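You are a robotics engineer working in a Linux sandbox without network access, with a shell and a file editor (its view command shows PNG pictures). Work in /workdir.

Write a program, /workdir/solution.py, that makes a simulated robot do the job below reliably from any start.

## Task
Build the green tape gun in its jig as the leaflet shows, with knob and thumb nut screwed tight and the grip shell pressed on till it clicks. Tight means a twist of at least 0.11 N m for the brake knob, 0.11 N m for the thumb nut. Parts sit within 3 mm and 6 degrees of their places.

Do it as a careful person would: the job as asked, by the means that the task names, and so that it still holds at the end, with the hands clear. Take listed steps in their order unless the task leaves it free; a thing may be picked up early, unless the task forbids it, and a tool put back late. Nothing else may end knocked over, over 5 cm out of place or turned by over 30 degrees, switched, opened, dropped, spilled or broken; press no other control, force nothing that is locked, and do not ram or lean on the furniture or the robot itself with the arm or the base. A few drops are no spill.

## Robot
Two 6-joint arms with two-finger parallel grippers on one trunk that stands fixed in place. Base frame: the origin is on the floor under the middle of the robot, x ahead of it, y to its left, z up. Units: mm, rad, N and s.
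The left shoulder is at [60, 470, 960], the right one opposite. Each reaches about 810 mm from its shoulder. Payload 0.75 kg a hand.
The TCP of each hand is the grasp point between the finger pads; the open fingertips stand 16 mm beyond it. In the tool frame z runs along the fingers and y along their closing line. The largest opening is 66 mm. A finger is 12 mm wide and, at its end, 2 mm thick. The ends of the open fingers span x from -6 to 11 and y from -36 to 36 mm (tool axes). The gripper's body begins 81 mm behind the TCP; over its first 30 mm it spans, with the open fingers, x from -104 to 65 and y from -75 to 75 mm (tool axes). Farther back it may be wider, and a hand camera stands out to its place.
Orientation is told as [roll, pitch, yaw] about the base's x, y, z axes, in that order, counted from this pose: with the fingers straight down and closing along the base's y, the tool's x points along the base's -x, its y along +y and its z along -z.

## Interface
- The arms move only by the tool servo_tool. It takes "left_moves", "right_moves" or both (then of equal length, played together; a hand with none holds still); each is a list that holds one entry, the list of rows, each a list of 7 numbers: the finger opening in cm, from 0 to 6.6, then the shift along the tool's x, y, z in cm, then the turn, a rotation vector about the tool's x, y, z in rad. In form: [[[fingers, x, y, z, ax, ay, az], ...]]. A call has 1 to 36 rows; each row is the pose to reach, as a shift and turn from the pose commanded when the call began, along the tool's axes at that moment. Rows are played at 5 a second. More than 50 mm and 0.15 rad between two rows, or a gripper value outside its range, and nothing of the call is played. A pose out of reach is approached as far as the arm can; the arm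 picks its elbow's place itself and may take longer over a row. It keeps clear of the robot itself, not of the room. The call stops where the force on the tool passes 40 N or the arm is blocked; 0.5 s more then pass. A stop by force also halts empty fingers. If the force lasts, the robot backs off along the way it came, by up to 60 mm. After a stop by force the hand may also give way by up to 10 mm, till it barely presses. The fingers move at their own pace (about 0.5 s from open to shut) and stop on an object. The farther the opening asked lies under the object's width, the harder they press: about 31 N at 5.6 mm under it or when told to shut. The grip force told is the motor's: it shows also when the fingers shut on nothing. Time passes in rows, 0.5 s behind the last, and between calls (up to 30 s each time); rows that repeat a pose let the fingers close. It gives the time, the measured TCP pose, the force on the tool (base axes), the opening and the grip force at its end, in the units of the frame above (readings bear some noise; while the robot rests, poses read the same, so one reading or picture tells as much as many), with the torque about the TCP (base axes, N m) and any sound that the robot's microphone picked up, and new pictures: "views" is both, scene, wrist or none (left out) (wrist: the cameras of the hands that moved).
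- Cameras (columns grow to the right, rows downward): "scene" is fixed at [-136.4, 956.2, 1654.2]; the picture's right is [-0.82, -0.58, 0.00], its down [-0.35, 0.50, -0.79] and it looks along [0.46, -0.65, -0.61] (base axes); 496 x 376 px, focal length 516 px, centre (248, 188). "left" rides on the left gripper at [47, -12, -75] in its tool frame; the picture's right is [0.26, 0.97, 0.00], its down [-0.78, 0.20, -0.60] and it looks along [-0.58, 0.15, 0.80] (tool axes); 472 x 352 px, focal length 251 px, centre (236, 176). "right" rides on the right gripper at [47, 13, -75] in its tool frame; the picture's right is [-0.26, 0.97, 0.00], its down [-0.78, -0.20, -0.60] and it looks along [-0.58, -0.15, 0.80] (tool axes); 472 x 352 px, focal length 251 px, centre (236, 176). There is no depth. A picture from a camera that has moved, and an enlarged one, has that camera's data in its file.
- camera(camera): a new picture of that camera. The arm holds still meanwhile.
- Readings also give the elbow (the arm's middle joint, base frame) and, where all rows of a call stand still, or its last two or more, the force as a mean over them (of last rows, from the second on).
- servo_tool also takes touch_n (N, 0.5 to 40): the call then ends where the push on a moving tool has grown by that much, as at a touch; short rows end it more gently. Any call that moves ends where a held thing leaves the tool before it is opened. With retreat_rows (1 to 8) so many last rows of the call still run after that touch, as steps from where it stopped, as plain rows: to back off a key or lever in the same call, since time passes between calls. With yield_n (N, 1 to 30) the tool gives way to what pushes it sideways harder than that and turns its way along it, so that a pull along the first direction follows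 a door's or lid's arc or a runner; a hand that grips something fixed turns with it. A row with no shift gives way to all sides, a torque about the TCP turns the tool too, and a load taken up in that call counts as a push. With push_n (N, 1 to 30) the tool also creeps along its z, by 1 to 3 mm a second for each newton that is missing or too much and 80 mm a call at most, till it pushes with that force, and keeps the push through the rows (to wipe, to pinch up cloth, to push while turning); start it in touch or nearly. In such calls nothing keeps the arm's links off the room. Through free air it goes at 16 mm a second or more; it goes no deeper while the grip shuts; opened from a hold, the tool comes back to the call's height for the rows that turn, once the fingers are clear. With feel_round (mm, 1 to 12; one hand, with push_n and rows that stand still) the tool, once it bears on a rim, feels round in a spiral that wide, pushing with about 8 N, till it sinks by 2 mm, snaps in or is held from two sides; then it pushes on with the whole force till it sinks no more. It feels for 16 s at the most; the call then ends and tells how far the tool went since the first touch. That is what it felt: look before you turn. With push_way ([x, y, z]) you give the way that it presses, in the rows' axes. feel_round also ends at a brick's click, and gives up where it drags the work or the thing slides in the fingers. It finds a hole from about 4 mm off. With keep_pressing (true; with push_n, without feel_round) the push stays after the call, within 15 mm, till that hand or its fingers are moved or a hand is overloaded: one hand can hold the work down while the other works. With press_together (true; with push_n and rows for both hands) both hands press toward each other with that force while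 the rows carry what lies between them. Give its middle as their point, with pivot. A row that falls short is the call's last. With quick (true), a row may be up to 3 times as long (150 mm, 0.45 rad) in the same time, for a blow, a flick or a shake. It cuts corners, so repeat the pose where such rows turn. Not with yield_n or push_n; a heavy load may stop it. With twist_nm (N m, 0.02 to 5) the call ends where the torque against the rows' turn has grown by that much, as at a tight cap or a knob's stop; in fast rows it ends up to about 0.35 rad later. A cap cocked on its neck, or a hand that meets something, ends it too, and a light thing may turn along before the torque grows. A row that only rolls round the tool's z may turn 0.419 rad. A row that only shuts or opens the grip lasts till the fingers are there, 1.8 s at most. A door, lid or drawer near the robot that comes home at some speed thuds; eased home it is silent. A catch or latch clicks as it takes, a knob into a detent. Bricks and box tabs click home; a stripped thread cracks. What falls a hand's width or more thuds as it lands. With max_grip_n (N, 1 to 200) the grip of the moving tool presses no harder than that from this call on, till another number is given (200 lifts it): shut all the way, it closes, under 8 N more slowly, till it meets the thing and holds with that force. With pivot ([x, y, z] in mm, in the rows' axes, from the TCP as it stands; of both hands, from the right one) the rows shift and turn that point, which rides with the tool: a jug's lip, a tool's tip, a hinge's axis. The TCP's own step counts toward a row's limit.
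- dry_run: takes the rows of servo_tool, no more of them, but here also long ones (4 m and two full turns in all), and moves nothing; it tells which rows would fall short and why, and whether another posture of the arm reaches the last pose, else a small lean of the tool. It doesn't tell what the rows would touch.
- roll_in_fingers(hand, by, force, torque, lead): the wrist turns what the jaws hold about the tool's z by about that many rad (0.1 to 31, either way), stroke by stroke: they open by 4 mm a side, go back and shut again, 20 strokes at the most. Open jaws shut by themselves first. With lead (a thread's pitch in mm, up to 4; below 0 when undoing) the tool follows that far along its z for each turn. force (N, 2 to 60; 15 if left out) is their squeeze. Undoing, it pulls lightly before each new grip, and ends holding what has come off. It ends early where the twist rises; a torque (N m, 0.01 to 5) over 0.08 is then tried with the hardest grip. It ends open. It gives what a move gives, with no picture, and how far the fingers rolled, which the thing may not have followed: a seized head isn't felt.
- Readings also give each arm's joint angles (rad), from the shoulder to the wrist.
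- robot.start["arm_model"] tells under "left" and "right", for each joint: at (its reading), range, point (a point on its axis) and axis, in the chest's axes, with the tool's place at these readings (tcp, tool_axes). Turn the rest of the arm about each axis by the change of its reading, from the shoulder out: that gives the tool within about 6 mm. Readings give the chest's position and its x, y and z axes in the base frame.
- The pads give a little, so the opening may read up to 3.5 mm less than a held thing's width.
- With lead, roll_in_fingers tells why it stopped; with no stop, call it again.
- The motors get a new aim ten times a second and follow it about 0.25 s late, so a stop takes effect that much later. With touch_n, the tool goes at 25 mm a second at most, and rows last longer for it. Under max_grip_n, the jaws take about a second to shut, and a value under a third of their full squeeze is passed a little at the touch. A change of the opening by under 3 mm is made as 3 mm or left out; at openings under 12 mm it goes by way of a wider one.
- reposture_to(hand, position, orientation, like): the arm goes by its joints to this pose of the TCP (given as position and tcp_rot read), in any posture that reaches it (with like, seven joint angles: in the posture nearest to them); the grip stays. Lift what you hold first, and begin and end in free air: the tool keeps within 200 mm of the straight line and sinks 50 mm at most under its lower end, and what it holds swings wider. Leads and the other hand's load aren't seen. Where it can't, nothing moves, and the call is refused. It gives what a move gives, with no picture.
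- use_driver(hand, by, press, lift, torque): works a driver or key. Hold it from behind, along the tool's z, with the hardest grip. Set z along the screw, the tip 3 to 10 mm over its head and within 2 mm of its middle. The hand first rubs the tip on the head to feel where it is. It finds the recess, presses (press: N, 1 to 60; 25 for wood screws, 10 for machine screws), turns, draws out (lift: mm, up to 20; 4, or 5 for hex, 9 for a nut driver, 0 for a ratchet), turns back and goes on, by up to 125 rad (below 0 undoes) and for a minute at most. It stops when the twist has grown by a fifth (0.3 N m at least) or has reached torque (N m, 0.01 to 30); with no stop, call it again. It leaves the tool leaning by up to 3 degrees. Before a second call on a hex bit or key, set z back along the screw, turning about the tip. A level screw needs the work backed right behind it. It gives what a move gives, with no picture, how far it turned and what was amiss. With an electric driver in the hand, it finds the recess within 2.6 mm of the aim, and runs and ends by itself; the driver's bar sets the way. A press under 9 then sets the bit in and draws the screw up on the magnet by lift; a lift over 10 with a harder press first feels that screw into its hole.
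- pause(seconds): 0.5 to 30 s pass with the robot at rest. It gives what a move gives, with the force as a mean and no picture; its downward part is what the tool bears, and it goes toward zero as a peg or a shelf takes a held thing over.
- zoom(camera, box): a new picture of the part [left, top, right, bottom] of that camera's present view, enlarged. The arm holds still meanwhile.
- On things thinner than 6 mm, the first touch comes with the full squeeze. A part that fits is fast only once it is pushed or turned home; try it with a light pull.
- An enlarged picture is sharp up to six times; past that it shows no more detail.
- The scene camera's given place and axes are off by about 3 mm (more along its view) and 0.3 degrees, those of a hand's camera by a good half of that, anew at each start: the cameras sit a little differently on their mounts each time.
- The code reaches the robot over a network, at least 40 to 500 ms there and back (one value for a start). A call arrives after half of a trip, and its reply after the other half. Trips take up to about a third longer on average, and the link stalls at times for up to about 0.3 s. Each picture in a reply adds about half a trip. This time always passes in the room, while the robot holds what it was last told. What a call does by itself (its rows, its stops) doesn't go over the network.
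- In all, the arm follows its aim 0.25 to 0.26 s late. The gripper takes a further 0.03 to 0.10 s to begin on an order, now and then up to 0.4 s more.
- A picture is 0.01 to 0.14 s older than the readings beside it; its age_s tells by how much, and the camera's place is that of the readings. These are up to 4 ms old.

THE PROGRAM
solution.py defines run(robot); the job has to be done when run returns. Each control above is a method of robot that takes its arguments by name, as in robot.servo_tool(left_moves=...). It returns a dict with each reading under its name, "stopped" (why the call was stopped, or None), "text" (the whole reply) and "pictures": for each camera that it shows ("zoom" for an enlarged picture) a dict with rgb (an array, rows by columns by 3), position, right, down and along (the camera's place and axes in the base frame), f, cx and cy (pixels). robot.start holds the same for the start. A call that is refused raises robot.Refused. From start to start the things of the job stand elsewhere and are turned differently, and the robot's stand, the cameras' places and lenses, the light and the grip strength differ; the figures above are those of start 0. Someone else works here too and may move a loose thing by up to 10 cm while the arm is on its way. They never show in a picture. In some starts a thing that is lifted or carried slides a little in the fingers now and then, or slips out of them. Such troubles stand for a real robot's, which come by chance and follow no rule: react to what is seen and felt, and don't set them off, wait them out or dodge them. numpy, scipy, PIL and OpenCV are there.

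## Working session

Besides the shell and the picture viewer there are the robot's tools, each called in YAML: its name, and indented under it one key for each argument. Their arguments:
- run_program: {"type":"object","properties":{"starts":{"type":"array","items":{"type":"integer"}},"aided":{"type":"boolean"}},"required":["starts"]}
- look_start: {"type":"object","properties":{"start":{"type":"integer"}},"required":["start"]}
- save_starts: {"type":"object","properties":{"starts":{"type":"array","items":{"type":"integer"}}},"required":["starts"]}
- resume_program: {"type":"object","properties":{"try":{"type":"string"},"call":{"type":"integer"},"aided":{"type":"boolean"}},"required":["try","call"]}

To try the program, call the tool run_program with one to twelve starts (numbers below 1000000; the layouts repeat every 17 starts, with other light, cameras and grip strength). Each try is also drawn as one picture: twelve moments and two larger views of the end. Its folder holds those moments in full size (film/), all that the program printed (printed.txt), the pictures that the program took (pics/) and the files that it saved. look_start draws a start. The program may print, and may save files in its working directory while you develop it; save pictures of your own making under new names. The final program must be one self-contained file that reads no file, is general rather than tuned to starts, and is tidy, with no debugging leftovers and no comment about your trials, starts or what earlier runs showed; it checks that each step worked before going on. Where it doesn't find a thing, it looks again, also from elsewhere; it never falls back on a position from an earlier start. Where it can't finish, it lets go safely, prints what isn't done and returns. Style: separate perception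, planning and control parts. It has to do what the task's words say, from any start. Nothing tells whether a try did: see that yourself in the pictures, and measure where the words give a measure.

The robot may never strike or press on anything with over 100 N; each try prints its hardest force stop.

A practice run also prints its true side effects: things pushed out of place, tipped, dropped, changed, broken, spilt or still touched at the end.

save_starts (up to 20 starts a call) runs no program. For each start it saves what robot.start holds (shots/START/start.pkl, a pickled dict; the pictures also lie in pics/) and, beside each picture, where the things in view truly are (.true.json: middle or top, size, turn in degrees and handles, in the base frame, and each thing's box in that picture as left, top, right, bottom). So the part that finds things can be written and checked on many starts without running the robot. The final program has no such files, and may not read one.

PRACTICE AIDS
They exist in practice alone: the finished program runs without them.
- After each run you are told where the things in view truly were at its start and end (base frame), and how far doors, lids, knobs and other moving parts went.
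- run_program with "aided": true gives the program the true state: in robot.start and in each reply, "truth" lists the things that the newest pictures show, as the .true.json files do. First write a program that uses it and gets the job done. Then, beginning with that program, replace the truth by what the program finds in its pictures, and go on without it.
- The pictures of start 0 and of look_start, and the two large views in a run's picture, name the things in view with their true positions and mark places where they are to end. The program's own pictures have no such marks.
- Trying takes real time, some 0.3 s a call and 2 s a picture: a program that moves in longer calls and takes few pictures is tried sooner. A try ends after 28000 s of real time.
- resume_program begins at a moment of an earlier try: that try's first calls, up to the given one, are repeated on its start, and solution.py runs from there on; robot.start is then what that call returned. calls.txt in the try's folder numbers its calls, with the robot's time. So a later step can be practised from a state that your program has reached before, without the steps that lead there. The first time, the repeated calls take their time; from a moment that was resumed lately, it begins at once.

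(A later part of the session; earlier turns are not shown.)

View /workdir/tmp/n154b.png

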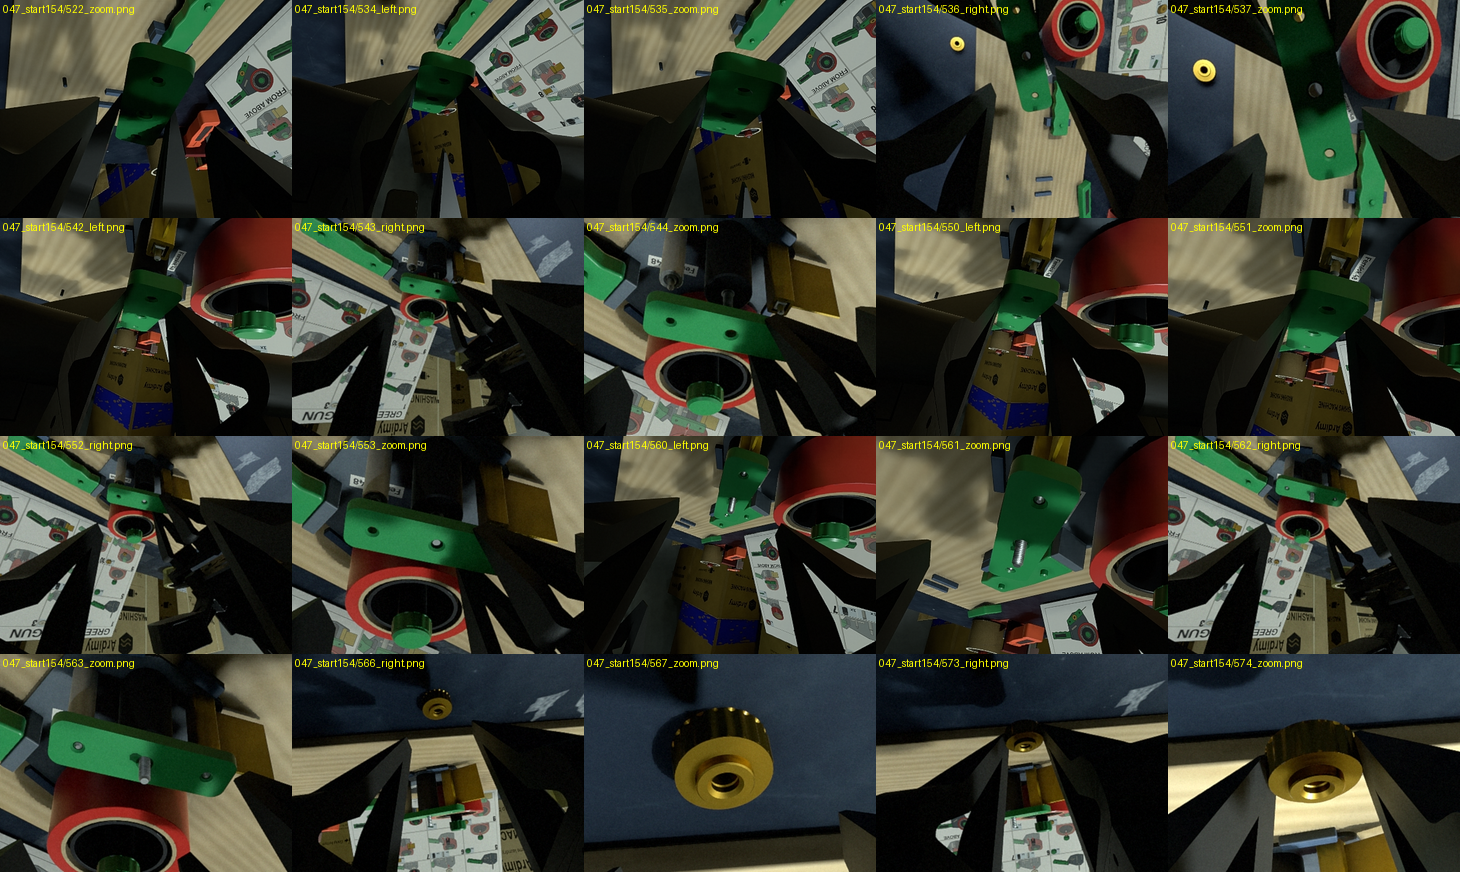

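```bash
cd /workdir && cat src/30_fit.py
```

```text
# ======================================================================
# Perception: fitting models to the edges in pictures
# ======================================================================


def certainty(mm, degrees):
    """An information matrix from standard deviations along the work's axes."""
    spread = np.r_[np.broadcast_to(mm, 3), np.radians(np.broadcast_to(degrees, 3))]
    return np.diag(1.0 / spread ** 2)


# Shades of each colour against the board's wood: brightness, red over green and
# green over blue, then their spreads (hundredths of a natural logarithm).
SHADES = {
    "wood": [(-75, 0, 4, 47, 3, 8), (-20, 0, 1, 25, 3, 4), (0, 0, 0, 12, 2, 3)],
    "table": [(-114, -27, -42, 23, 4, 3), (-56, -21, -38, 23, 3, 3), (-106, -14, -29, 60, 5, 7)],
    "green": [(-96, -83, 32, 30, 25, 9), (-45, -92, 23, 15, 10, 5), (-20, -55, 12, 25, 18, 9)],
    "red": [(-118, 89, -2, 29, 17, 9), (-117, 68, 14, 18, 12, 5), (-46, 82, -9, 20, 19, 8)],
    "yellow": [(-55, 8, 110, 35, 3, 16), (-19, 7, 90, 17, 3, 18), (10, 4, 40, 20, 3, 15)],
    "brass": [(-90, 10, 51, 52, 6, 20), (-33, 9, 62, 33, 3, 8), (38, -2, 0, 16, 4, 24)],
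    "black": [(-202, -6, -25, 17, 4, 5), (-150, -2, -5, 40, 4, 10), (-99, -13, -25, 49, 3, 3)],
    "rubber": [(-144, -1, 1, 25, 3, 7), (-102, -8, -16, 39, 5, 6), (-65, -12, -25, 21, 2, 3)],
    "white": [(-41, -2, -2, 25, 3, 6), (-2, -6, -13, 15, 2, 3), (21, -9, -19, 18, 2, 4)],
    "felt": [(-65, -9, -11, 25, 3, 4), (3, -8, -15, 22, 4, 5), (21, -10, -16, 9, 2, 2)],
}
TINT_AXES = np.array([[1, 1, 1], [3, -3, 0], [0, 3, -3]], np.float32) / 3
USUAL_WOOD = np.array([5.0, 0.05, 0.25])
TINT_LOW, TINT_STEP, TINT_COUNT = np.float32([-260, -140, -60]), np.float32([10, 2, 2]), (34, 141, 106)


def colour_tables():
    """For every tint, the log odds of each colour against the board and the table."""
    axes = [low + step * np.arange(count) for low, step, count in zip(TINT_LOW, TINT_STEP, TINT_COUNT)]
    density = {name: 0.0 for name in SHADES}
    for name, shades in SHADES.items():
        for shade in shades:
            bells = [np.exp(-0.5 * ((axis - mean) / spread) ** 2) / spread
                     for axis, mean, spread in zip(axes, shade[:3], shade[3:])]
            density[name] += np.einsum("i,j,k->ijk", *bells).ravel()
    ground = 0.4 * (density["wood"] + density["table"]) + 0.02 * sum(density.values())
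    return {name: np.float32(np.clip(np.log((density[name] + 1e-6) / (ground + 3e-6)), -2, 2)) for name in SHADES}


COLOUR_ODDS = colour_tables()


class Placed:
    """A camera or a body: its pose, and what was believed of it beforehand."""

    def __init__(self, pose, prior=None, mesh=None, name=""):
        self.pose = pose.copy()
        self.expected = pose.copy()
        self.prior = prior
        self.mesh = mesh
        self.name = name
        self.spread = None
        self.play = None


class Shot:
    """One picture, with the camera it was taken by."""

    def __init__(self, picture, camera):
        self.height, self.width = picture["rgb"].shape[:2]
        self.f = picture["f"]
        self.middle = np.array([picture["cx"], picture["cy"]]) - 0.5
        self.camera = camera
        self.enlarged = False
        self.log = np.log(picture["rgb"].astype(np.float32) + 18.0)
        self.free = np.ones((self.height, self.width), np.uint8)
        self.blockers = []
        self.fields = {}
        self.wood = None

    def cover(self, solids):
        """Leave out the pixels behind solids given in the camera's frame."""
        for solid in solids:
            for band in zip(solid.rings, solid.rings[1:]):
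                outline = cv2.convexHull(np.round(self.project(np.concatenate(band))).astype(np.int32))
                cv2.fillConvexPoly(self.free, outline, 0)
        size = 2 * int(1.5 + self.f / 200) + 1
        self.free = cv2.erode(self.free, np.ones((size, size), np.uint8))

    def project(self, points):
        """Pixels of points given in the camera's frame."""
        return self.f * points[..., :2] / np.maximum(points[..., 2:], 1.0) + self.middle

    def pixels(self, points):
        """Pixels of points given in the work's frame."""
        return self.project(apply(inverse(self.camera.pose), points))

    def rays(self, pixels):
        pixels = np.asarray(pixels, float)
        return np.concatenate([(pixels - self.middle) / self.f, np.ones(pixels.shape[:-1] + (1,))], -1)

    def inside(self, pixels, margin=3):
        bounded = np.clip(pixels, margin, np.array([self.width, self.height]) - 1 - margin)
        whole = np.round(bounded).astype(int)
        return (bounded == pixels).all(-1) & (self.free[whole[..., 1], whole[..., 0]] > 0)

    def edge_field(self, blur):
        """How surely an edge runs through each pixel, with its direction doubled."""
        if blur not in self.fields:
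            smooth = cv2.GaussianBlur(self.log, (0, 0), 0.9)
            gx, gy = cv2.Sobel(smooth, -1, 1, 0) / 8, cv2.Sobel(smooth, -1, 0, 1) / 8
            xx, yy, xy = (gx * gx).sum(2), (gy * gy).sum(2), (gx * gy).sum(2)
            field = np.dstack([xx - yy, 2 * xy]) * (self.free / (xx + yy + 0.002))[..., None]
            self.fields[blur] = cv2.GaussianBlur(field, (0, 0), blur)
        return self.fields[blur]

    def tints(self):
        if "tints" not in self.fields:
            self.fields["tints"] = cv2.GaussianBlur(self.log, (0, 0), 0.8) @ TINT_AXES.T - np.float32(self.wood)
        return self.fields["tints"]

    def colour_odds(self, colour):
        """For each pixel, the log odds of that colour against the background."""
        if colour not in self.fields:
            cells = np.round((100 * self.tints() - TINT_LOW) / TINT_STEP).astype(int)
            cells = np.ravel_multi_index(np.moveaxis(cells, -1, 0), TINT_COUNT, mode="clip")
            self.fields[colour] = COLOUR_ODDS[colour][cells] * self.free
        return self.fields[colour]

    def sweep(self, image, points, centres):
        """The image's values at the points, shifted by each of the centres (camera's frame)."""
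        x, y, z = np.float32(centres).T[:, :, None] + np.float32(points).T[:, None]
        z = np.float32(self.f) / np.maximum(z, 1)
        return cv2.remap(image, x * z + np.float32(self.middle[0]), y * z + np.float32(self.middle[1]), cv2.INTER_LINEAR)

    def edge_normals(self, points, tangents):
        """Pixels and doubled normals of edge points given in the camera's frame."""
        pixels = self.project(points)
        dx, dy = np.moveaxis(unit(self.project(points + 0.1 * tangents) - pixels), -1, 0)
        return pixels, np.stack([dy * dy - dx * dx, -2 * dx * dy], -1)

    def relative(self, body):
        return inverse(self.camera.pose) @ body.pose

    def sample(self, image, pixels, border=cv2.BORDER_CONSTANT):
        places = pixels.reshape(len(pixels), -1, 2).astype(np.float32)
        values = cv2.remap(image, places, None, cv2.INTER_LINEAR, borderMode=border)
        return values.reshape(pixels.shape[:-1] + image.shape[2:])


def wood_tint(shots):
    """The tint that the board's wood has in these shots of one camera."""
    tints = np.concatenate([(cv2.blur(shot.log, (3, 3)) @ TINT_AXES.T)[shot.free > 0][::7] for shot in shots])
    wood = USUAL_WOOD
    for brightness, hue in ((0.45, 0.16), (0.45, 0.1), (0.5, 0.07), (0.6, 0.07)):
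        near = (np.abs(tints - wood) < [brightness, hue, hue]).all(1)
        if near.any():
            wood = np.percentile(tints[near], [60, 50, 50], axis=0).diagonal()
    return wood


def cast(shot, rays, bodies):
    """Depth, body and colour of the first surface along each ray."""
    depth = np.full(len(rays), np.inf)
    owner = np.full(len(rays), -1)
    colour = np.zeros(len(rays), int)
    directions = unit(rays)
    for number, body in enumerate(bodies):
        pose, mesh = shot.relative(body), body.mesh
        centre = apply(pose, mesh.centre)
        near = np.flatnonzero(centre @ centre - np.maximum(directions @ centre, 0) ** 2 < mesh.radius ** 2)
        if not len(near):
            continue
        a, b, c = apply(pose, mesh.corners)[mesh.triangles].transpose(1, 0, 2)
        walls = np.array([np.cross(b, a), np.cross(c, b), np.cross(a, c)])
        volume = (walls[0] * c).sum(1)
        facing = np.flatnonzero(volume > 0)
        walls = walls[:, facing]
        some = rays[near].astype(np.float32)
        hit = some @ walls[0].T.astype(np.float32) >= 0
        hit &= some @ walls[1].T.astype(np.float32) >= 0
        hit &= some @ walls[2].T.astype(np.float32) >= 0
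        ray, face = np.nonzero(hit)
        reach = volume[facing][face] / np.maximum((rays[near][ray] * walls.sum(0)[face]).sum(1), 1e-9)
        order = np.argsort(-reach)
        ray, face, reach = near[ray[order]], facing[face[order]], reach[order]
        nearer = reach < depth[ray]
        ray = ray[nearer]
        depth[ray], owner[ray], colour[ray] = reach[nearer], number, mesh.colours[face[nearer]]
    return depth, owner, colour


def visible_edges(shot, body, others, spacing=5.0, limit=450):
    """Indices of the body's edge points that show in the shot, and their spacing in pixels."""
    pose, mesh = shot.relative(body), body.mesh
    ids = mesh.edges_facing(inverse(pose)[:3, 3])
    points = apply(pose, mesh.points[ids])
    pixels = shot.project(points)
    keep = shot.inside(pixels) & (points[:, 2] > 20)
    ids, points, pixels = ids[keep], points[keep], pixels[keep]
    while True:
        cells = (pixels // spacing).astype(int) @ [1, 1000]
        kept = np.unique(cells, return_index=True)[1]
        if len(kept) <= 2 * limit:
            break
        spacing *= 1.3
    ids, points = ids[kept], points[kept]
    depth = cast(shot, points / points[:, 2:], [body] + shot.blockers + [b for b in others if b is not body])[0]
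    return ids[depth > points[:, 2] - 1.2], spacing


class Trace:
    """The picture's edges found beside a body's projected edge points."""

    PEAKS = 4

    def __init__(self, shot, body, others, reach, limit=450):
        self.shot, self.body = shot, body
        self.ids, self.spacing = visible_edges(shot, body, others, limit=limit)
        self.points = body.mesh.points[self.ids]
        self.support = np.zeros(len(self.ids))
        if not len(self.ids):
            return
        pose = shot.relative(body)
        self.pixels = shot.project(apply(pose, self.points))
        along = unit(shot.project(apply(pose, self.points + 0.1 * body.mesh.tangents[self.ids])) - self.pixels)
        self.across = along[:, ::-1] * [1, -1]
        steps = np.arange(-int(reach) - 3, int(reach) + 4)
        line = self.pixels[:, None] + steps[:, None] * self.across[:, None]
        band = line[:, :, None] + np.array([-2.0, -1.0, 0.0, 1.0, 2.0])[:, None] * along[:, None, None]
        profile = shot.sample(shot.log, band, cv2.BORDER_REPLICATE).mean(2)
        slope = gaussian_filter1d(profile, 1.0, axis=1, order=1)
        grey = slope.mean(2)
        strength = np.sqrt(grey ** 2 + 2.0 * ((slope - grey[..., None]) ** 2).sum(2))
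        left, mid, right = strength[:, :-2], strength[:, 1:-1], strength[:, 2:]
        peak = (mid > left) & (mid >= right) & shot.inside(line[:, 1:-1], 1)
        offset = steps[1:-1] + 0.5 * (left - right) / np.minimum(left - 2 * mid + right, -1e-9)
        weight = peak * mid ** 2 / (mid ** 2 + 0.035 ** 2)
        rank = np.argsort(-weight * np.exp(-0.5 * (steps[1:-1] / reach) ** 2), axis=1)[:, :self.PEAKS]
        self.weights = np.take_along_axis(weight, rank, 1)
        self.offsets = np.clip(np.take_along_axis(offset, rank, 1), -reach - 3, reach + 3)
        self.equations(1.0)

    def equations(self, blur):
        """Weighted residuals (pixels) and their gradients by the body's place."""
        shot = self.shot
        world = apply(self.body.pose, self.points)
        local = apply(inverse(shot.camera.pose), world)
        moved = ((shot.project(local) - self.pixels) * self.across).sum(1)
        misses = self.offsets - moved[:, None]
        odds = self.weights * np.exp(-0.5 * (misses / blur) ** 2)
        total = odds.sum(1)
        self.support = total / (total + 0.15)
        residual = (odds * misses).sum(1) / (total + 1e-12)
        depth = np.maximum(local[:, 2:], 1.0)
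        slope = np.c_[self.across, -(self.across * local[:, :2]).sum(1, keepdims=True) / depth] * shot.f / depth
        return world, slope @ shot.camera.pose[:3, :3].T, residual, self.support


def adjust(traces, blurs):
    """Move every camera and body that has a prior so that the edges agree."""
    traces = [t for t in traces if len(t.ids)]
    free = list({id(n): n for t in traces for n in (t.body, t.shot.camera) if n.prior is not None}.values())
    slots = {id(n): slice(6 * i, 6 * i + 6) for i, n in enumerate(free)}
    for blur in blurs:
        normal, pull = np.zeros((6 * len(free),) * 2), np.zeros(6 * len(free))
        for node in free:
            normal[slots[id(node)], slots[id(node)]] = node.prior
            pull[slots[id(node)]] = node.prior @ difference(node.expected, node.pose)
        for trace in traces:
            world, slope, residual, weight = trace.equations(blur)
            rows = np.zeros((len(world), len(pull)))
            for node, sign in ((trace.body, 1), (trace.shot.camera, -1)):
                if id(node) in slots:
                    rows[:, slots[id(node)]] = sign * np.c_[slope, np.cross(world - node.pose[:3, 3], slope)]
            weighted = rows * (weight / (2.0 + blur ** 2))[:, None]
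            normal += weighted.T @ rows
            pull += weighted.T @ residual
        if not free:
            return
        step = np.linalg.solve(normal, pull)
        for node in free:
            node.pose = nudged(node.pose, step[slots[id(node)]])
    for node in free:
        node.spread = np.linalg.inv(normal)[slots[id(node)], slots[id(node)]]


def fit(shots, bodies, others=(), reach=10.0, limit=450):
    """Fit from coarse to fine; returns the last traces."""
    everything = list(bodies) + [b for b in others if b not in bodies]
    while True:
        traces = [Trace(s, b, everything, reach, limit) for s in shots for b in bodies]
        last = reach <= 3.0
        adjust(traces, np.geomspace(reach / 2, 0.8 if last else reach / 4.5, 5))
        if last:
            return traces
        reach = max(reach / 2, 3.0)


def edges_in_view(shot, bodies, limit):
    """Points on the bodies' visible edges and their directions, in the camera's frame."""
    points, tangents = [], []
    for body in bodies:
        ids, pose = visible_edges(shot, body, bodies, limit=limit)[0], shot.relative(body)
        points.append(apply(pose, body.mesh.points[ids]))
        tangents.append(body.mesh.tangents[ids] @ pose[:3, :3].T)
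    return np.concatenate(points), np.concatenate(tangents)


def swing_camera(shot, bodies, degrees):
    """Turn a roughly known camera to where most of the bodies' edges match."""
    points, tangents = edges_in_view(shot, bodies, 200)
    if len(points) < 20:
        return
    middle = unit(unit(points).mean(0))
    across = unit(np.cross([0, 1, 0], middle))
    axes = np.array([across, np.cross(middle, across), middle])
    for span, step, blur in ((degrees, 0.8, 2.5), (0.8, 0.27, 1.0)):
        steps = np.arange(-span, span + 0.01, step)
        turns = Rotation.from_rotvec(grid(steps, steps, steps[::2]) @ axes, degrees=True).as_matrix()
        turns = turns.astype(np.float32)
        normals = shot.edge_normals(points, tangents)[1]
        pixels = shot.project(points.astype(np.float32) @ turns.transpose(0, 2, 1))
        turn = turns[(shot.sample(shot.edge_field(blur), pixels) * normals).sum((1, 2)).argmax()]
        points, tangents = points @ turn.T, tangents @ turn.T
        shot.camera.pose = shot.camera.pose @ rigid(rotation(-rotation_vector(turn)))


def likely_cameras(shot, bodies, count):
    """Distinct poses, within the doubt about the camera, from which the bodies' edges match best."""
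    pose = shot.camera.pose
    points, tangents = edges_in_view(shot, bodies, 120)
    if len(points) < 70:
        return []
    pixels, normals = shot.edge_normals(points, tangents)
    axes = 1.5 * np.linalg.cholesky(np.linalg.inv(shot.camera.prior) + np.linalg.inv(certainty(2, 0.5))).T
    slopes = np.float32([100 * (shot.project(apply(inverse(nudged(pose, axis / 100)) @ pose, points)) - pixels) for axis in axes])
    draws = np.random.default_rng(0).standard_normal((12000, 6), np.float32)

    def scores(some, blur):
        moved = np.float32(pixels) + np.tensordot(some.reshape(-1, 6), slopes, 1)
        return shot.sample(shot.edge_field(blur), moved).reshape(*some.shape[:-1], -1) @ np.float32(normals).ravel()

    best = draws[np.argsort(-scores(draws, 4.0))[:24]]
    for size, blur in ((0.3, 2.5), (0.12, 1.3)):
        near = best[:, None] + size * draws[:250]
        found = scores(near, blur)
        best = near[np.arange(len(near)), found.argmax(1)][np.argsort(-found.max(1))]
    distinct = []
    for draw in best:
        if all(np.abs(np.tensordot(draw - other, slopes, 1)).mean() > 2 for other in distinct):
            distinct.append(draw)
    return [nudged(pose, draw @ axes) for draw in distinct[:count]]


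def support_of(traces):
    """The share of the traced edge points that found an edge; zero if there are hardly any."""
    support = np.concatenate([trace.support for trace in traces])
    return support.mean() if len(support) > 8 else 0.0
```

```bash
cd /workdir && cat src/35_search.py | sed -n 1,311p
```

```text
# ======================================================================
# Perception: finding the board and the parts
# ======================================================================

TABLE_TOP = -BOARD[2]
PLAN_STEP = 4.0
PLAN_X, PLAN_Y = np.arange(-300, 400, PLAN_STEP), np.arange(-600, 600, PLAN_STEP)
ALIKE = [("green",), ("red",), ("yellow", "brass", "paper"), ("black", "rubber"), ("white", "felt", "paper", "card")]


def thinned(indices, count):
    return indices[np.linspace(0, len(indices) - 1, min(count, len(indices))).astype(int)]


def plan_view(shot, image, z, xs=PLAN_X, ys=PLAN_Y):
    """The image laid out on a level plane; what the shot does not see is zero."""
    view = inverse(shot.camera.pose)
    rows, columns = apply(view, grid(xs, [0], [z])), np.outer(ys, view[:3, 1])
    ahead = rows[:, 2:] + columns[:, 2] > 20
    values = shot.sweep(image, columns, rows)
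    values[~ahead] = 0
    return values


def plan_cells(points):
    """Columns and rows of points in a plan view, as OpenCV wants them."""
    return np.round((points[..., 1::-1] - [PLAN_Y[0], PLAN_X[0]]) / PLAN_STEP).astype(np.int32)


def plan_vote(shots, images, z):
    """The mean of the images over the shots that see each cell, shrunk where few do."""
    seen = sum(plan_view(shot, shot.free, z).astype(np.float32) for shot in shots)
    return sum(plan_view(shot, image, z) for shot, image in zip(shots, images)) / (seen + 1)


def disc(diameter):
    return cv2.getStructuringElement(cv2.MORPH_ELLIPSE, (2 * int(diameter / 2) + 1,) * 2)


def find_leaflet(shots):
    """The leaflet's stand as a wedge rising from its front edge; None if there is none."""
    bright = [np.float32((s.tints()[..., 0] > -0.75) & (np.abs(s.tints()[..., 2] + 0.18) < 0.1)) * s.free for s in shots]
    paper = np.uint8(plan_vote(shots, bright, TABLE_TOP) > 0.3)
    paper[PLAN_X < BOARD[0] / 2] = 0
    paper = cv2.morphologyEx(cv2.morphologyEx(paper, cv2.MORPH_CLOSE, np.ones((1, 9))), cv2.MORPH_OPEN, np.ones((1, 21)))
    _, labels, stats, _ = cv2.connectedComponentsWithStats(paper)
    if len(stats) < 2 or stats[1:, cv2.CC_STAT_AREA].max() * PLAN_STEP ** 2 < 8000:
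        return None
    paper = labels == 1 + stats[1:, cv2.CC_STAT_AREA].argmax()
    front = np.c_[PLAN_X[paper.argmax(0)] - PLAN_STEP / 2, PLAN_Y][paper.any(0)]
    near = front[:, 0] < np.median(front[:, 0]) + 25
    for tolerance in (20, 10, 8):
        line = np.polyfit(front[near, 1], front[near, 0], 1)
        near = np.abs(np.polyval(line, front[:, 1]) - front[:, 0]) < tolerance
    low, high = front[near, 1].min() - 3, front[near, 1].max() + 3
    section = np.array([[0, 0], [230, 0], [230, 290]])
    pose = rigid(rot_z(-np.degrees(np.arctan(line[0]))) @ rot_x(90), [np.polyval(line, high), high, TABLE_TOP])
    return Placed(pose, None, Mesh([prism(section, 0, high - low, "paper", False)]), "leaflet")


def find_clutter(shots, bodies):
    """Plan of other things that stand beside the board, known by their warm colours."""
    images = []
    for shot in shots:
        tints = shot.tints()
        warm = np.float32((tints[..., 0] > -1.75) & ((tints[..., 2] > -0.06) | (tints[..., 1] > 0.1))) * shot.free
        for body in bodies:
            corners = apply(shot.relative(body), body.mesh.corners)
            if corners[:, 2].min() > 20:
                cv2.fillConvexPoly(warm, cv2.convexHull(np.int32(shot.project(corners))), 0)
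        images.append(warm)
    clutter = np.uint8(np.maximum(plan_vote(shots, images, 0), plan_vote(shots, images, 20)) > 0.48)
    return cv2.morphologyEx(clutter, cv2.MORPH_OPEN, disc(5))


def find_board(shots):
    """The board's rough pose, from its wood and the frame's green handle; None if not seen."""
    step, half = 6.0, 66
    xs, ys = np.arange(-640, 640, step), np.arange(-760, 760, step)
    view = np.zeros((len(xs), len(ys), 2), np.float32)
    for shot in shots:
        view[..., 0] += plan_view(shot, np.sign(shot.colour_odds("wood")), 0, xs, ys)
        view[..., 1] += plan_view(shot, np.maximum(shot.colour_odds("green"), 0), HANDLE[2, 3], xs, ys)
    best = (0.0, None)
    for yaw in np.arange(0, 360, 3.0):
        pattern = np.zeros((2 * half + 1, 2 * half + 1, 2), np.float32)
        for outline, weights in ((rectangle(BOARD[0] + 50, BOARD[1] + 50), (-1, 0)), (rectangle(*BOARD[:2]), (1, 0)),
                                 (frame_solids()[0].rings[0, :, :2], (-2, 0)),
                                 (apply(HANDLE, level(rectangle(130, 50), 0))[:, :2], (0, 3))):
            corners = outline @ rot_z(yaw)[:2, :2].T / step + half
            cv2.fillPoly(pattern, [np.round(corners[:, ::-1]).astype(np.int32)], weights)
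        scores = cv2.matchTemplate(view, pattern, cv2.TM_CCORR)
        i, j = np.unravel_index(scores.argmax(), scores.shape)
        if scores[i, j] > best[0]:
            best = (scores[i, j], rigid(rot_z(yaw), [xs[i + half], ys[j + half], 0]))
    return best[1] if best[0] * step ** 2 > 0.3 * BOARD[0] * BOARD[1] else None


def edge_evidence(shot, mesh, turn, centres, blur=1.6):
    """Length of matching edges (mm) for the turned mesh with its centre at each place."""
    view = inverse(shot.camera.pose)
    centres, turn = apply(view, centres), view[:3, :3] @ turn
    middle = centres.mean(0)
    facing = mesh.edges_facing(mesh.centre - middle @ turn)
    if not len(facing):
        return np.zeros(len(centres))
    ids = thinned(facing, 100)
    points = (mesh.points[ids] - mesh.centre) @ turn.T
    normals = shot.edge_normals(points + middle, mesh.tangents[ids] @ turn.T)[1]
    values = shot.sweep(shot.edge_field(blur), points, centres)
    return values.reshape(len(centres), -1) @ np.float32(normals).ravel() * len(facing) * mesh.spacing / len(ids)


def colour_evidence(shot, part, turn, centres):
    """Area of matching colour, over the part's radius so that it weighs like edges do."""
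    view = inverse(shot.camera.pose)
    centres, turn = apply(view, centres), view[:3, :3] @ turn
    shares = -part.patch_normals @ (unit(centres.mean(0)) @ turn)
    facing = np.flatnonzero(shares > 0.1)
    if not len(facing):
        return np.zeros(len(centres))
    ids = thinned(facing, 60)
    odds = shot.sweep(shot.colour_odds(part.colour), (part.patches[ids] - part.mesh.centre) @ turn.T, centres)
    return odds @ shares[ids] * part.patch_area * len(facing) / len(ids) / part.mesh.radius


def resting_turns(part):
    """Rotations in which a part may lie: on any face, level or propped up."""
    if part.round:
        ups = [rot_y(-tilt)[:, 2] for tilt in np.arange(0, 91 if len(part.twins) > 1 else 181, 15)]
    else:
        broad = np.eye(3)[np.ptp(part.mesh.corners, axis=0).argmin()]
        ups = [rotation_between(UP, broad) @ rot_z(turn) @ rot_y(tilt) @ UP
               for tilt, step in ((16, 60), (31, 45)) for turn in range(0, 360, step)]
        for up in np.r_[np.eye(3), -np.eye(3)]:
            if not any(np.allclose(twin[:3, :3] @ up, other) for twin in part.twins for other in ups):
                ups.append(up)
    step = min(30.0, np.degrees(12.0 / part.mesh.radius))
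    return [rot_z(yaw) @ rotation_between(up, UP) for up in ups
            for yaw in ([0] if part.round and abs(up[2]) > 0.99 else np.arange(0, 360, step))]


def best_views(shots, point, count):
    """Near shots that see the point, from directions as different as can be."""
    left = [s for s in shots if s.inside(s.pixels(point), 8) and apply(inverse(s.camera.pose), point)[2] > 40]
    chosen = []
    while left and len(chosen) < count:
        def worth(shot):
            sight = shot.camera.pose[:3, 3] - point
            apart = min([angle_between(sight, s.camera.pose[:3, 3] - point) for s in chosen] + [25])
            around = shot.inside(shot.pixels(point + level(circle(25, sides=8), 0))).mean()
            return (5 + apart) * around ** 2 * np.sqrt(shot.f) / np.linalg.norm(sight)
        chosen.append(max(left, key=worth))
        left.remove(chosen[-1])
    return chosen


def likely_places(part, shots, others, count):
    """Places over the table where a patch of the part's colour and size shows best."""
    explained = np.zeros((len(PLAN_X), len(PLAN_Y)), np.uint8)
    alike = [COLOUR_NAMES.index(name) for group in ALIKE if part.colour in group for name in group]
    for other in others:
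        faces = np.isin(other.mesh.colours, alike) | (other.name == "leaflet")
        for corners in plan_cells(apply(other.pose, other.mesh.corners))[other.mesh.triangles[faces]]:
            cv2.fillConvexPoly(explained, corners, 1)
    explained = cv2.dilate(explained, disc(3)) > 0
    images = [np.maximum(shot.colour_odds(part.colour), -0.5) for shot in shots]
    width = np.sort(np.ptp(part.mesh.corners, axis=0))[1] / PLAN_STEP
    levels = np.arange(TABLE_TOP + 7, part.height + 10, max(10.0, part.height / 4))
    layers = []
    for z in levels:
        odds = plan_vote(shots, images, z)
        around = cv2.GaussianBlur(np.maximum(odds, 0), (0, 0), 1.2 * part.mesh.radius / PLAN_STEP)
        layers.append(cv2.GaussianBlur(np.where(explained, np.minimum(odds, -0.2), odds), (0, 0), width / 3) - 1.3 * around)
    odds, places = np.max(layers, 0), []
    odds[PLAN_X > 230] = odds[:, np.abs(PLAN_Y) > 530] = -1
    while len(places) < count and odds.max() > -0.05:
        i, j = np.unravel_index(odds.argmax(), odds.shape)
        places.append(np.array([PLAN_X[i], PLAN_Y[j], levels[np.argmax([layer[i, j] for layer in layers])]]))
        cv2.circle(odds, (int(j), int(i)), int((part.mesh.radius + 10) / PLAN_STEP), -1.0, -1)
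    return places


def appraise(part, body, shots, others):
    """How much speaks for the part being there, and the share of its edges that are found."""
    traces = [Trace(shot, body, others, 3, 150) for shot in shots]
    total = 0.0
    for shot, trace in zip(shots, traces):
        if not len(trace.ids):
            continue
        scale = np.linalg.norm(shot.relative(body)[:3, 3]) / shot.f
        low, high = trace.pixels.min(0) - 6 / scale, trace.pixels.max(0) + 6 / scale
        pixels = grid(*np.linspace(low, high, 26).T)
        _, owner, colour = cast(shot, shot.rays(pixels), [body] + shot.blockers + list(others))
        odds = shot.sample(shot.colour_odds(part.colour), pixels)
        own = (owner == 0) & (colour == COLOUR_NAMES.index(part.colour))
        beside = (owner != 0) & (colour != COLOUR_NAMES.index(part.colour))
        matching = odds[own].sum() - 0.4 * np.maximum(odds[beside], 0).sum()
        total += matching * np.prod(high - low) / len(pixels) * scale ** 2 / part.mesh.radius
        total += 3 * (trace.support - 0.55).sum() * trace.spacing * scale
    return total, support_of(traces)


def levelled(part, pose, limit):
    """The pose laid level, if it is within so many degrees of that; else None."""
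    face = np.abs(pose[2, :3]).argmax()
    lying = part.round and face != 2
    up = pose[:3, :3] @ (pose[2, :3] * [1, 1, 0] if lying else np.eye(3)[face] * pose[2, face])
    turn = rotation_between(up, UP) @ pose[:3, :3]
    return rigid(turn, apply(pose, part.mesh.centre) - turn @ part.mesh.centre) if angle_between(up, UP) < limit else None


def settle_on(part, body, shots, others, reach=6):
    """Fit a loose part; of two poses that match alike, the level one is kept."""
    fit(shots, [body], others, reach, 150)
    results = [(*appraise(part, body, shots, others), body)]
    pose = levelled(part, body.pose, 20)
    if pose is not None:
        flat = Placed(pose, certainty(4, [0.2, 0.2, 10]), part.mesh, part.name)
        fit(shots, [flat], others, 4, 150)
        score, support = appraise(part, flat, shots, others)
        results.append((score + 0.03 * abs(score), support, flat))
    score, support, body = max(results, key=lambda result: result[0])
    return score + 0.04 * abs(score) * body.pose[2, 2] * (len(part.twins) == 1), support, body


def rank_turns(part, shots, trials, blur):
    """For each (turn, centres), the best centre; sorted by evidence, level poses favoured."""
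    ranked = []
    for turn, centres in trials:
        scores = sum(colour_evidence(shot, part, turn, centres) + blur * edge_evidence(shot, part.mesh, turn, centres, blur)
                     for shot in shots)
        ranked.append((scores.max() + 0.1 * abs(scores.max()) * is_level(turn), turn, centres[scores.argmax()]))
    return sorted(ranked, key=lambda entry: -entry[0])


def is_level(turn):
    return np.abs(turn[2]).max() > 0.99


def search_near(part, shots, place, others, span, turns):
    """The best pose for a part lying within span of the place: (score, support, body)."""
    mesh = part.mesh
    steps = np.linspace(-span, span, 2 * int(span / max(4.5, mesh.radius / 10)) + 1)
    floor = grid(place[0] + steps, place[1] + steps, [TABLE_TOP, 0])
    ranked = rank_turns(part, shots[:3], [(turn, floor - UP * ((mesh.corners - mesh.centre) @ turn[2]).min())
                                          for turn in turns], 3.0)
    cube = grid(*[np.linspace(-1, 1, 5)] * 3) * [5, 5, 8]
    ranked = rank_turns(part, shots, [(turn, centre + cube) for _, turn, centre in ranked[:4 + len(turns) // 12]], 1.6)
    bodies = [Placed(rigid(turn, centre - turn @ mesh.centre), certainty(5, 10), mesh, part.name)
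              for _, turn, centre in ranked[:2]]
    return max((settle_on(part, body, shots, others) for body in bodies), key=lambda entry: entry[0])


def search_fully(part, shots, place, others, span):
    """Like search_near, in every resting turn and either way up."""
    results = [search_near(part, shots, place, others, span, resting_turns(part))]
    centre = apply(results[0][2].pose, part.mesh.centre)
    if not is_level(results[0][2].pose[:3, :3]):
        results.append(search_near(part, shots, centre, others, 14, [t for t in resting_turns(part) if is_level(t)]))
    best = max(results, key=lambda entry: entry[0])
    results += [settle_on(part, body, shots, others, 4) for body in look_alikes(part, best[2])]
    return max(results, key=lambda entry: entry[0])


def look_alikes(part, body):
    """The same body end over end, where that makes a difference."""
    middle = rigid(None, part.mesh.centre)
    turns = [] if len(part.twins) > 1 else [rot_x(180)] if part.round else [rot_x(180), rot_y(180), rot_z(180)]
    return [Placed(body.pose @ middle @ rigid(turn) @ inverse(middle), certainty(3, 8), part.mesh, part.name)
            for turn in turns]


def merit(score, body, views, others, duds):
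    """A find's score for each view, marked down on the leaflet's white rim and where closer looks showed nothing."""
    centre = apply(body.pose, body.mesh.centre)
    doubts = sum(np.linalg.norm(dud - centre) < 25 for dud in duds)
    doubts += any(np.linalg.norm(apply(other.pose, other.mesh.cloud) - centre, axis=1).min() < 20
                  for other in others if other.name == "leaflet")
    return (score - 0.4 * doubts * abs(score)) / (len(views) + 0.7)


def find_part(part, shots, others, duds):
    """Look for a part all over the table; None if nothing matches well."""
    level_turns = [turn for turn in resting_turns(part) if is_level(turn)]
    span, glances = 8 + 0.3 * part.mesh.radius, []
    for place in likely_places(part, shots, others, (3 if part.mesh.radius > 45 else 6) + 2 * len(duds)):
        views = best_views(shots, place, 4)
        if views:
            score, _, body = search_near(part, views, place, others, span, level_turns)
            glances.append((merit(score, body, views, others, duds), place, views))
    glances.sort(key=lambda entry: -entry[0])
    results = []
    for glance, place, views in glances[:2]:
        if not results or glance > 0.6 * results[0][0]:
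            score, support, body = search_fully(part, views, place, others, span)
            results.append((merit(score, body, views, others, duds), support, body))
    _, support, body = max(results, key=lambda entry: entry[0], default=(0, 0, None))
    return body if support > 0.5 else None


def fit_mount(mount, views):
    """Fit a camera's place on its hand to the fingers in (picture, opening) pairs."""
    pairs = [(Shot(picture, mount), Placed(np.eye(4), None, Mesh(finger_solids(opening)))) for picture, opening in views]
    shifts = grid(*[np.arange(-6, 6.1, 1.0)] * 3)
    scores = sum(edge_evidence(shot, body.mesh, np.eye(3), body.mesh.centre - shifts) for shot, body in pairs)
    mount.pose = shifted(mount.pose, shifts[scores.argmax()])
    for reach in (5, 3):
        adjust([Trace(shot, body, [], reach) for shot, body in pairs], np.geomspace(reach / 2, 0.8, 5))
```

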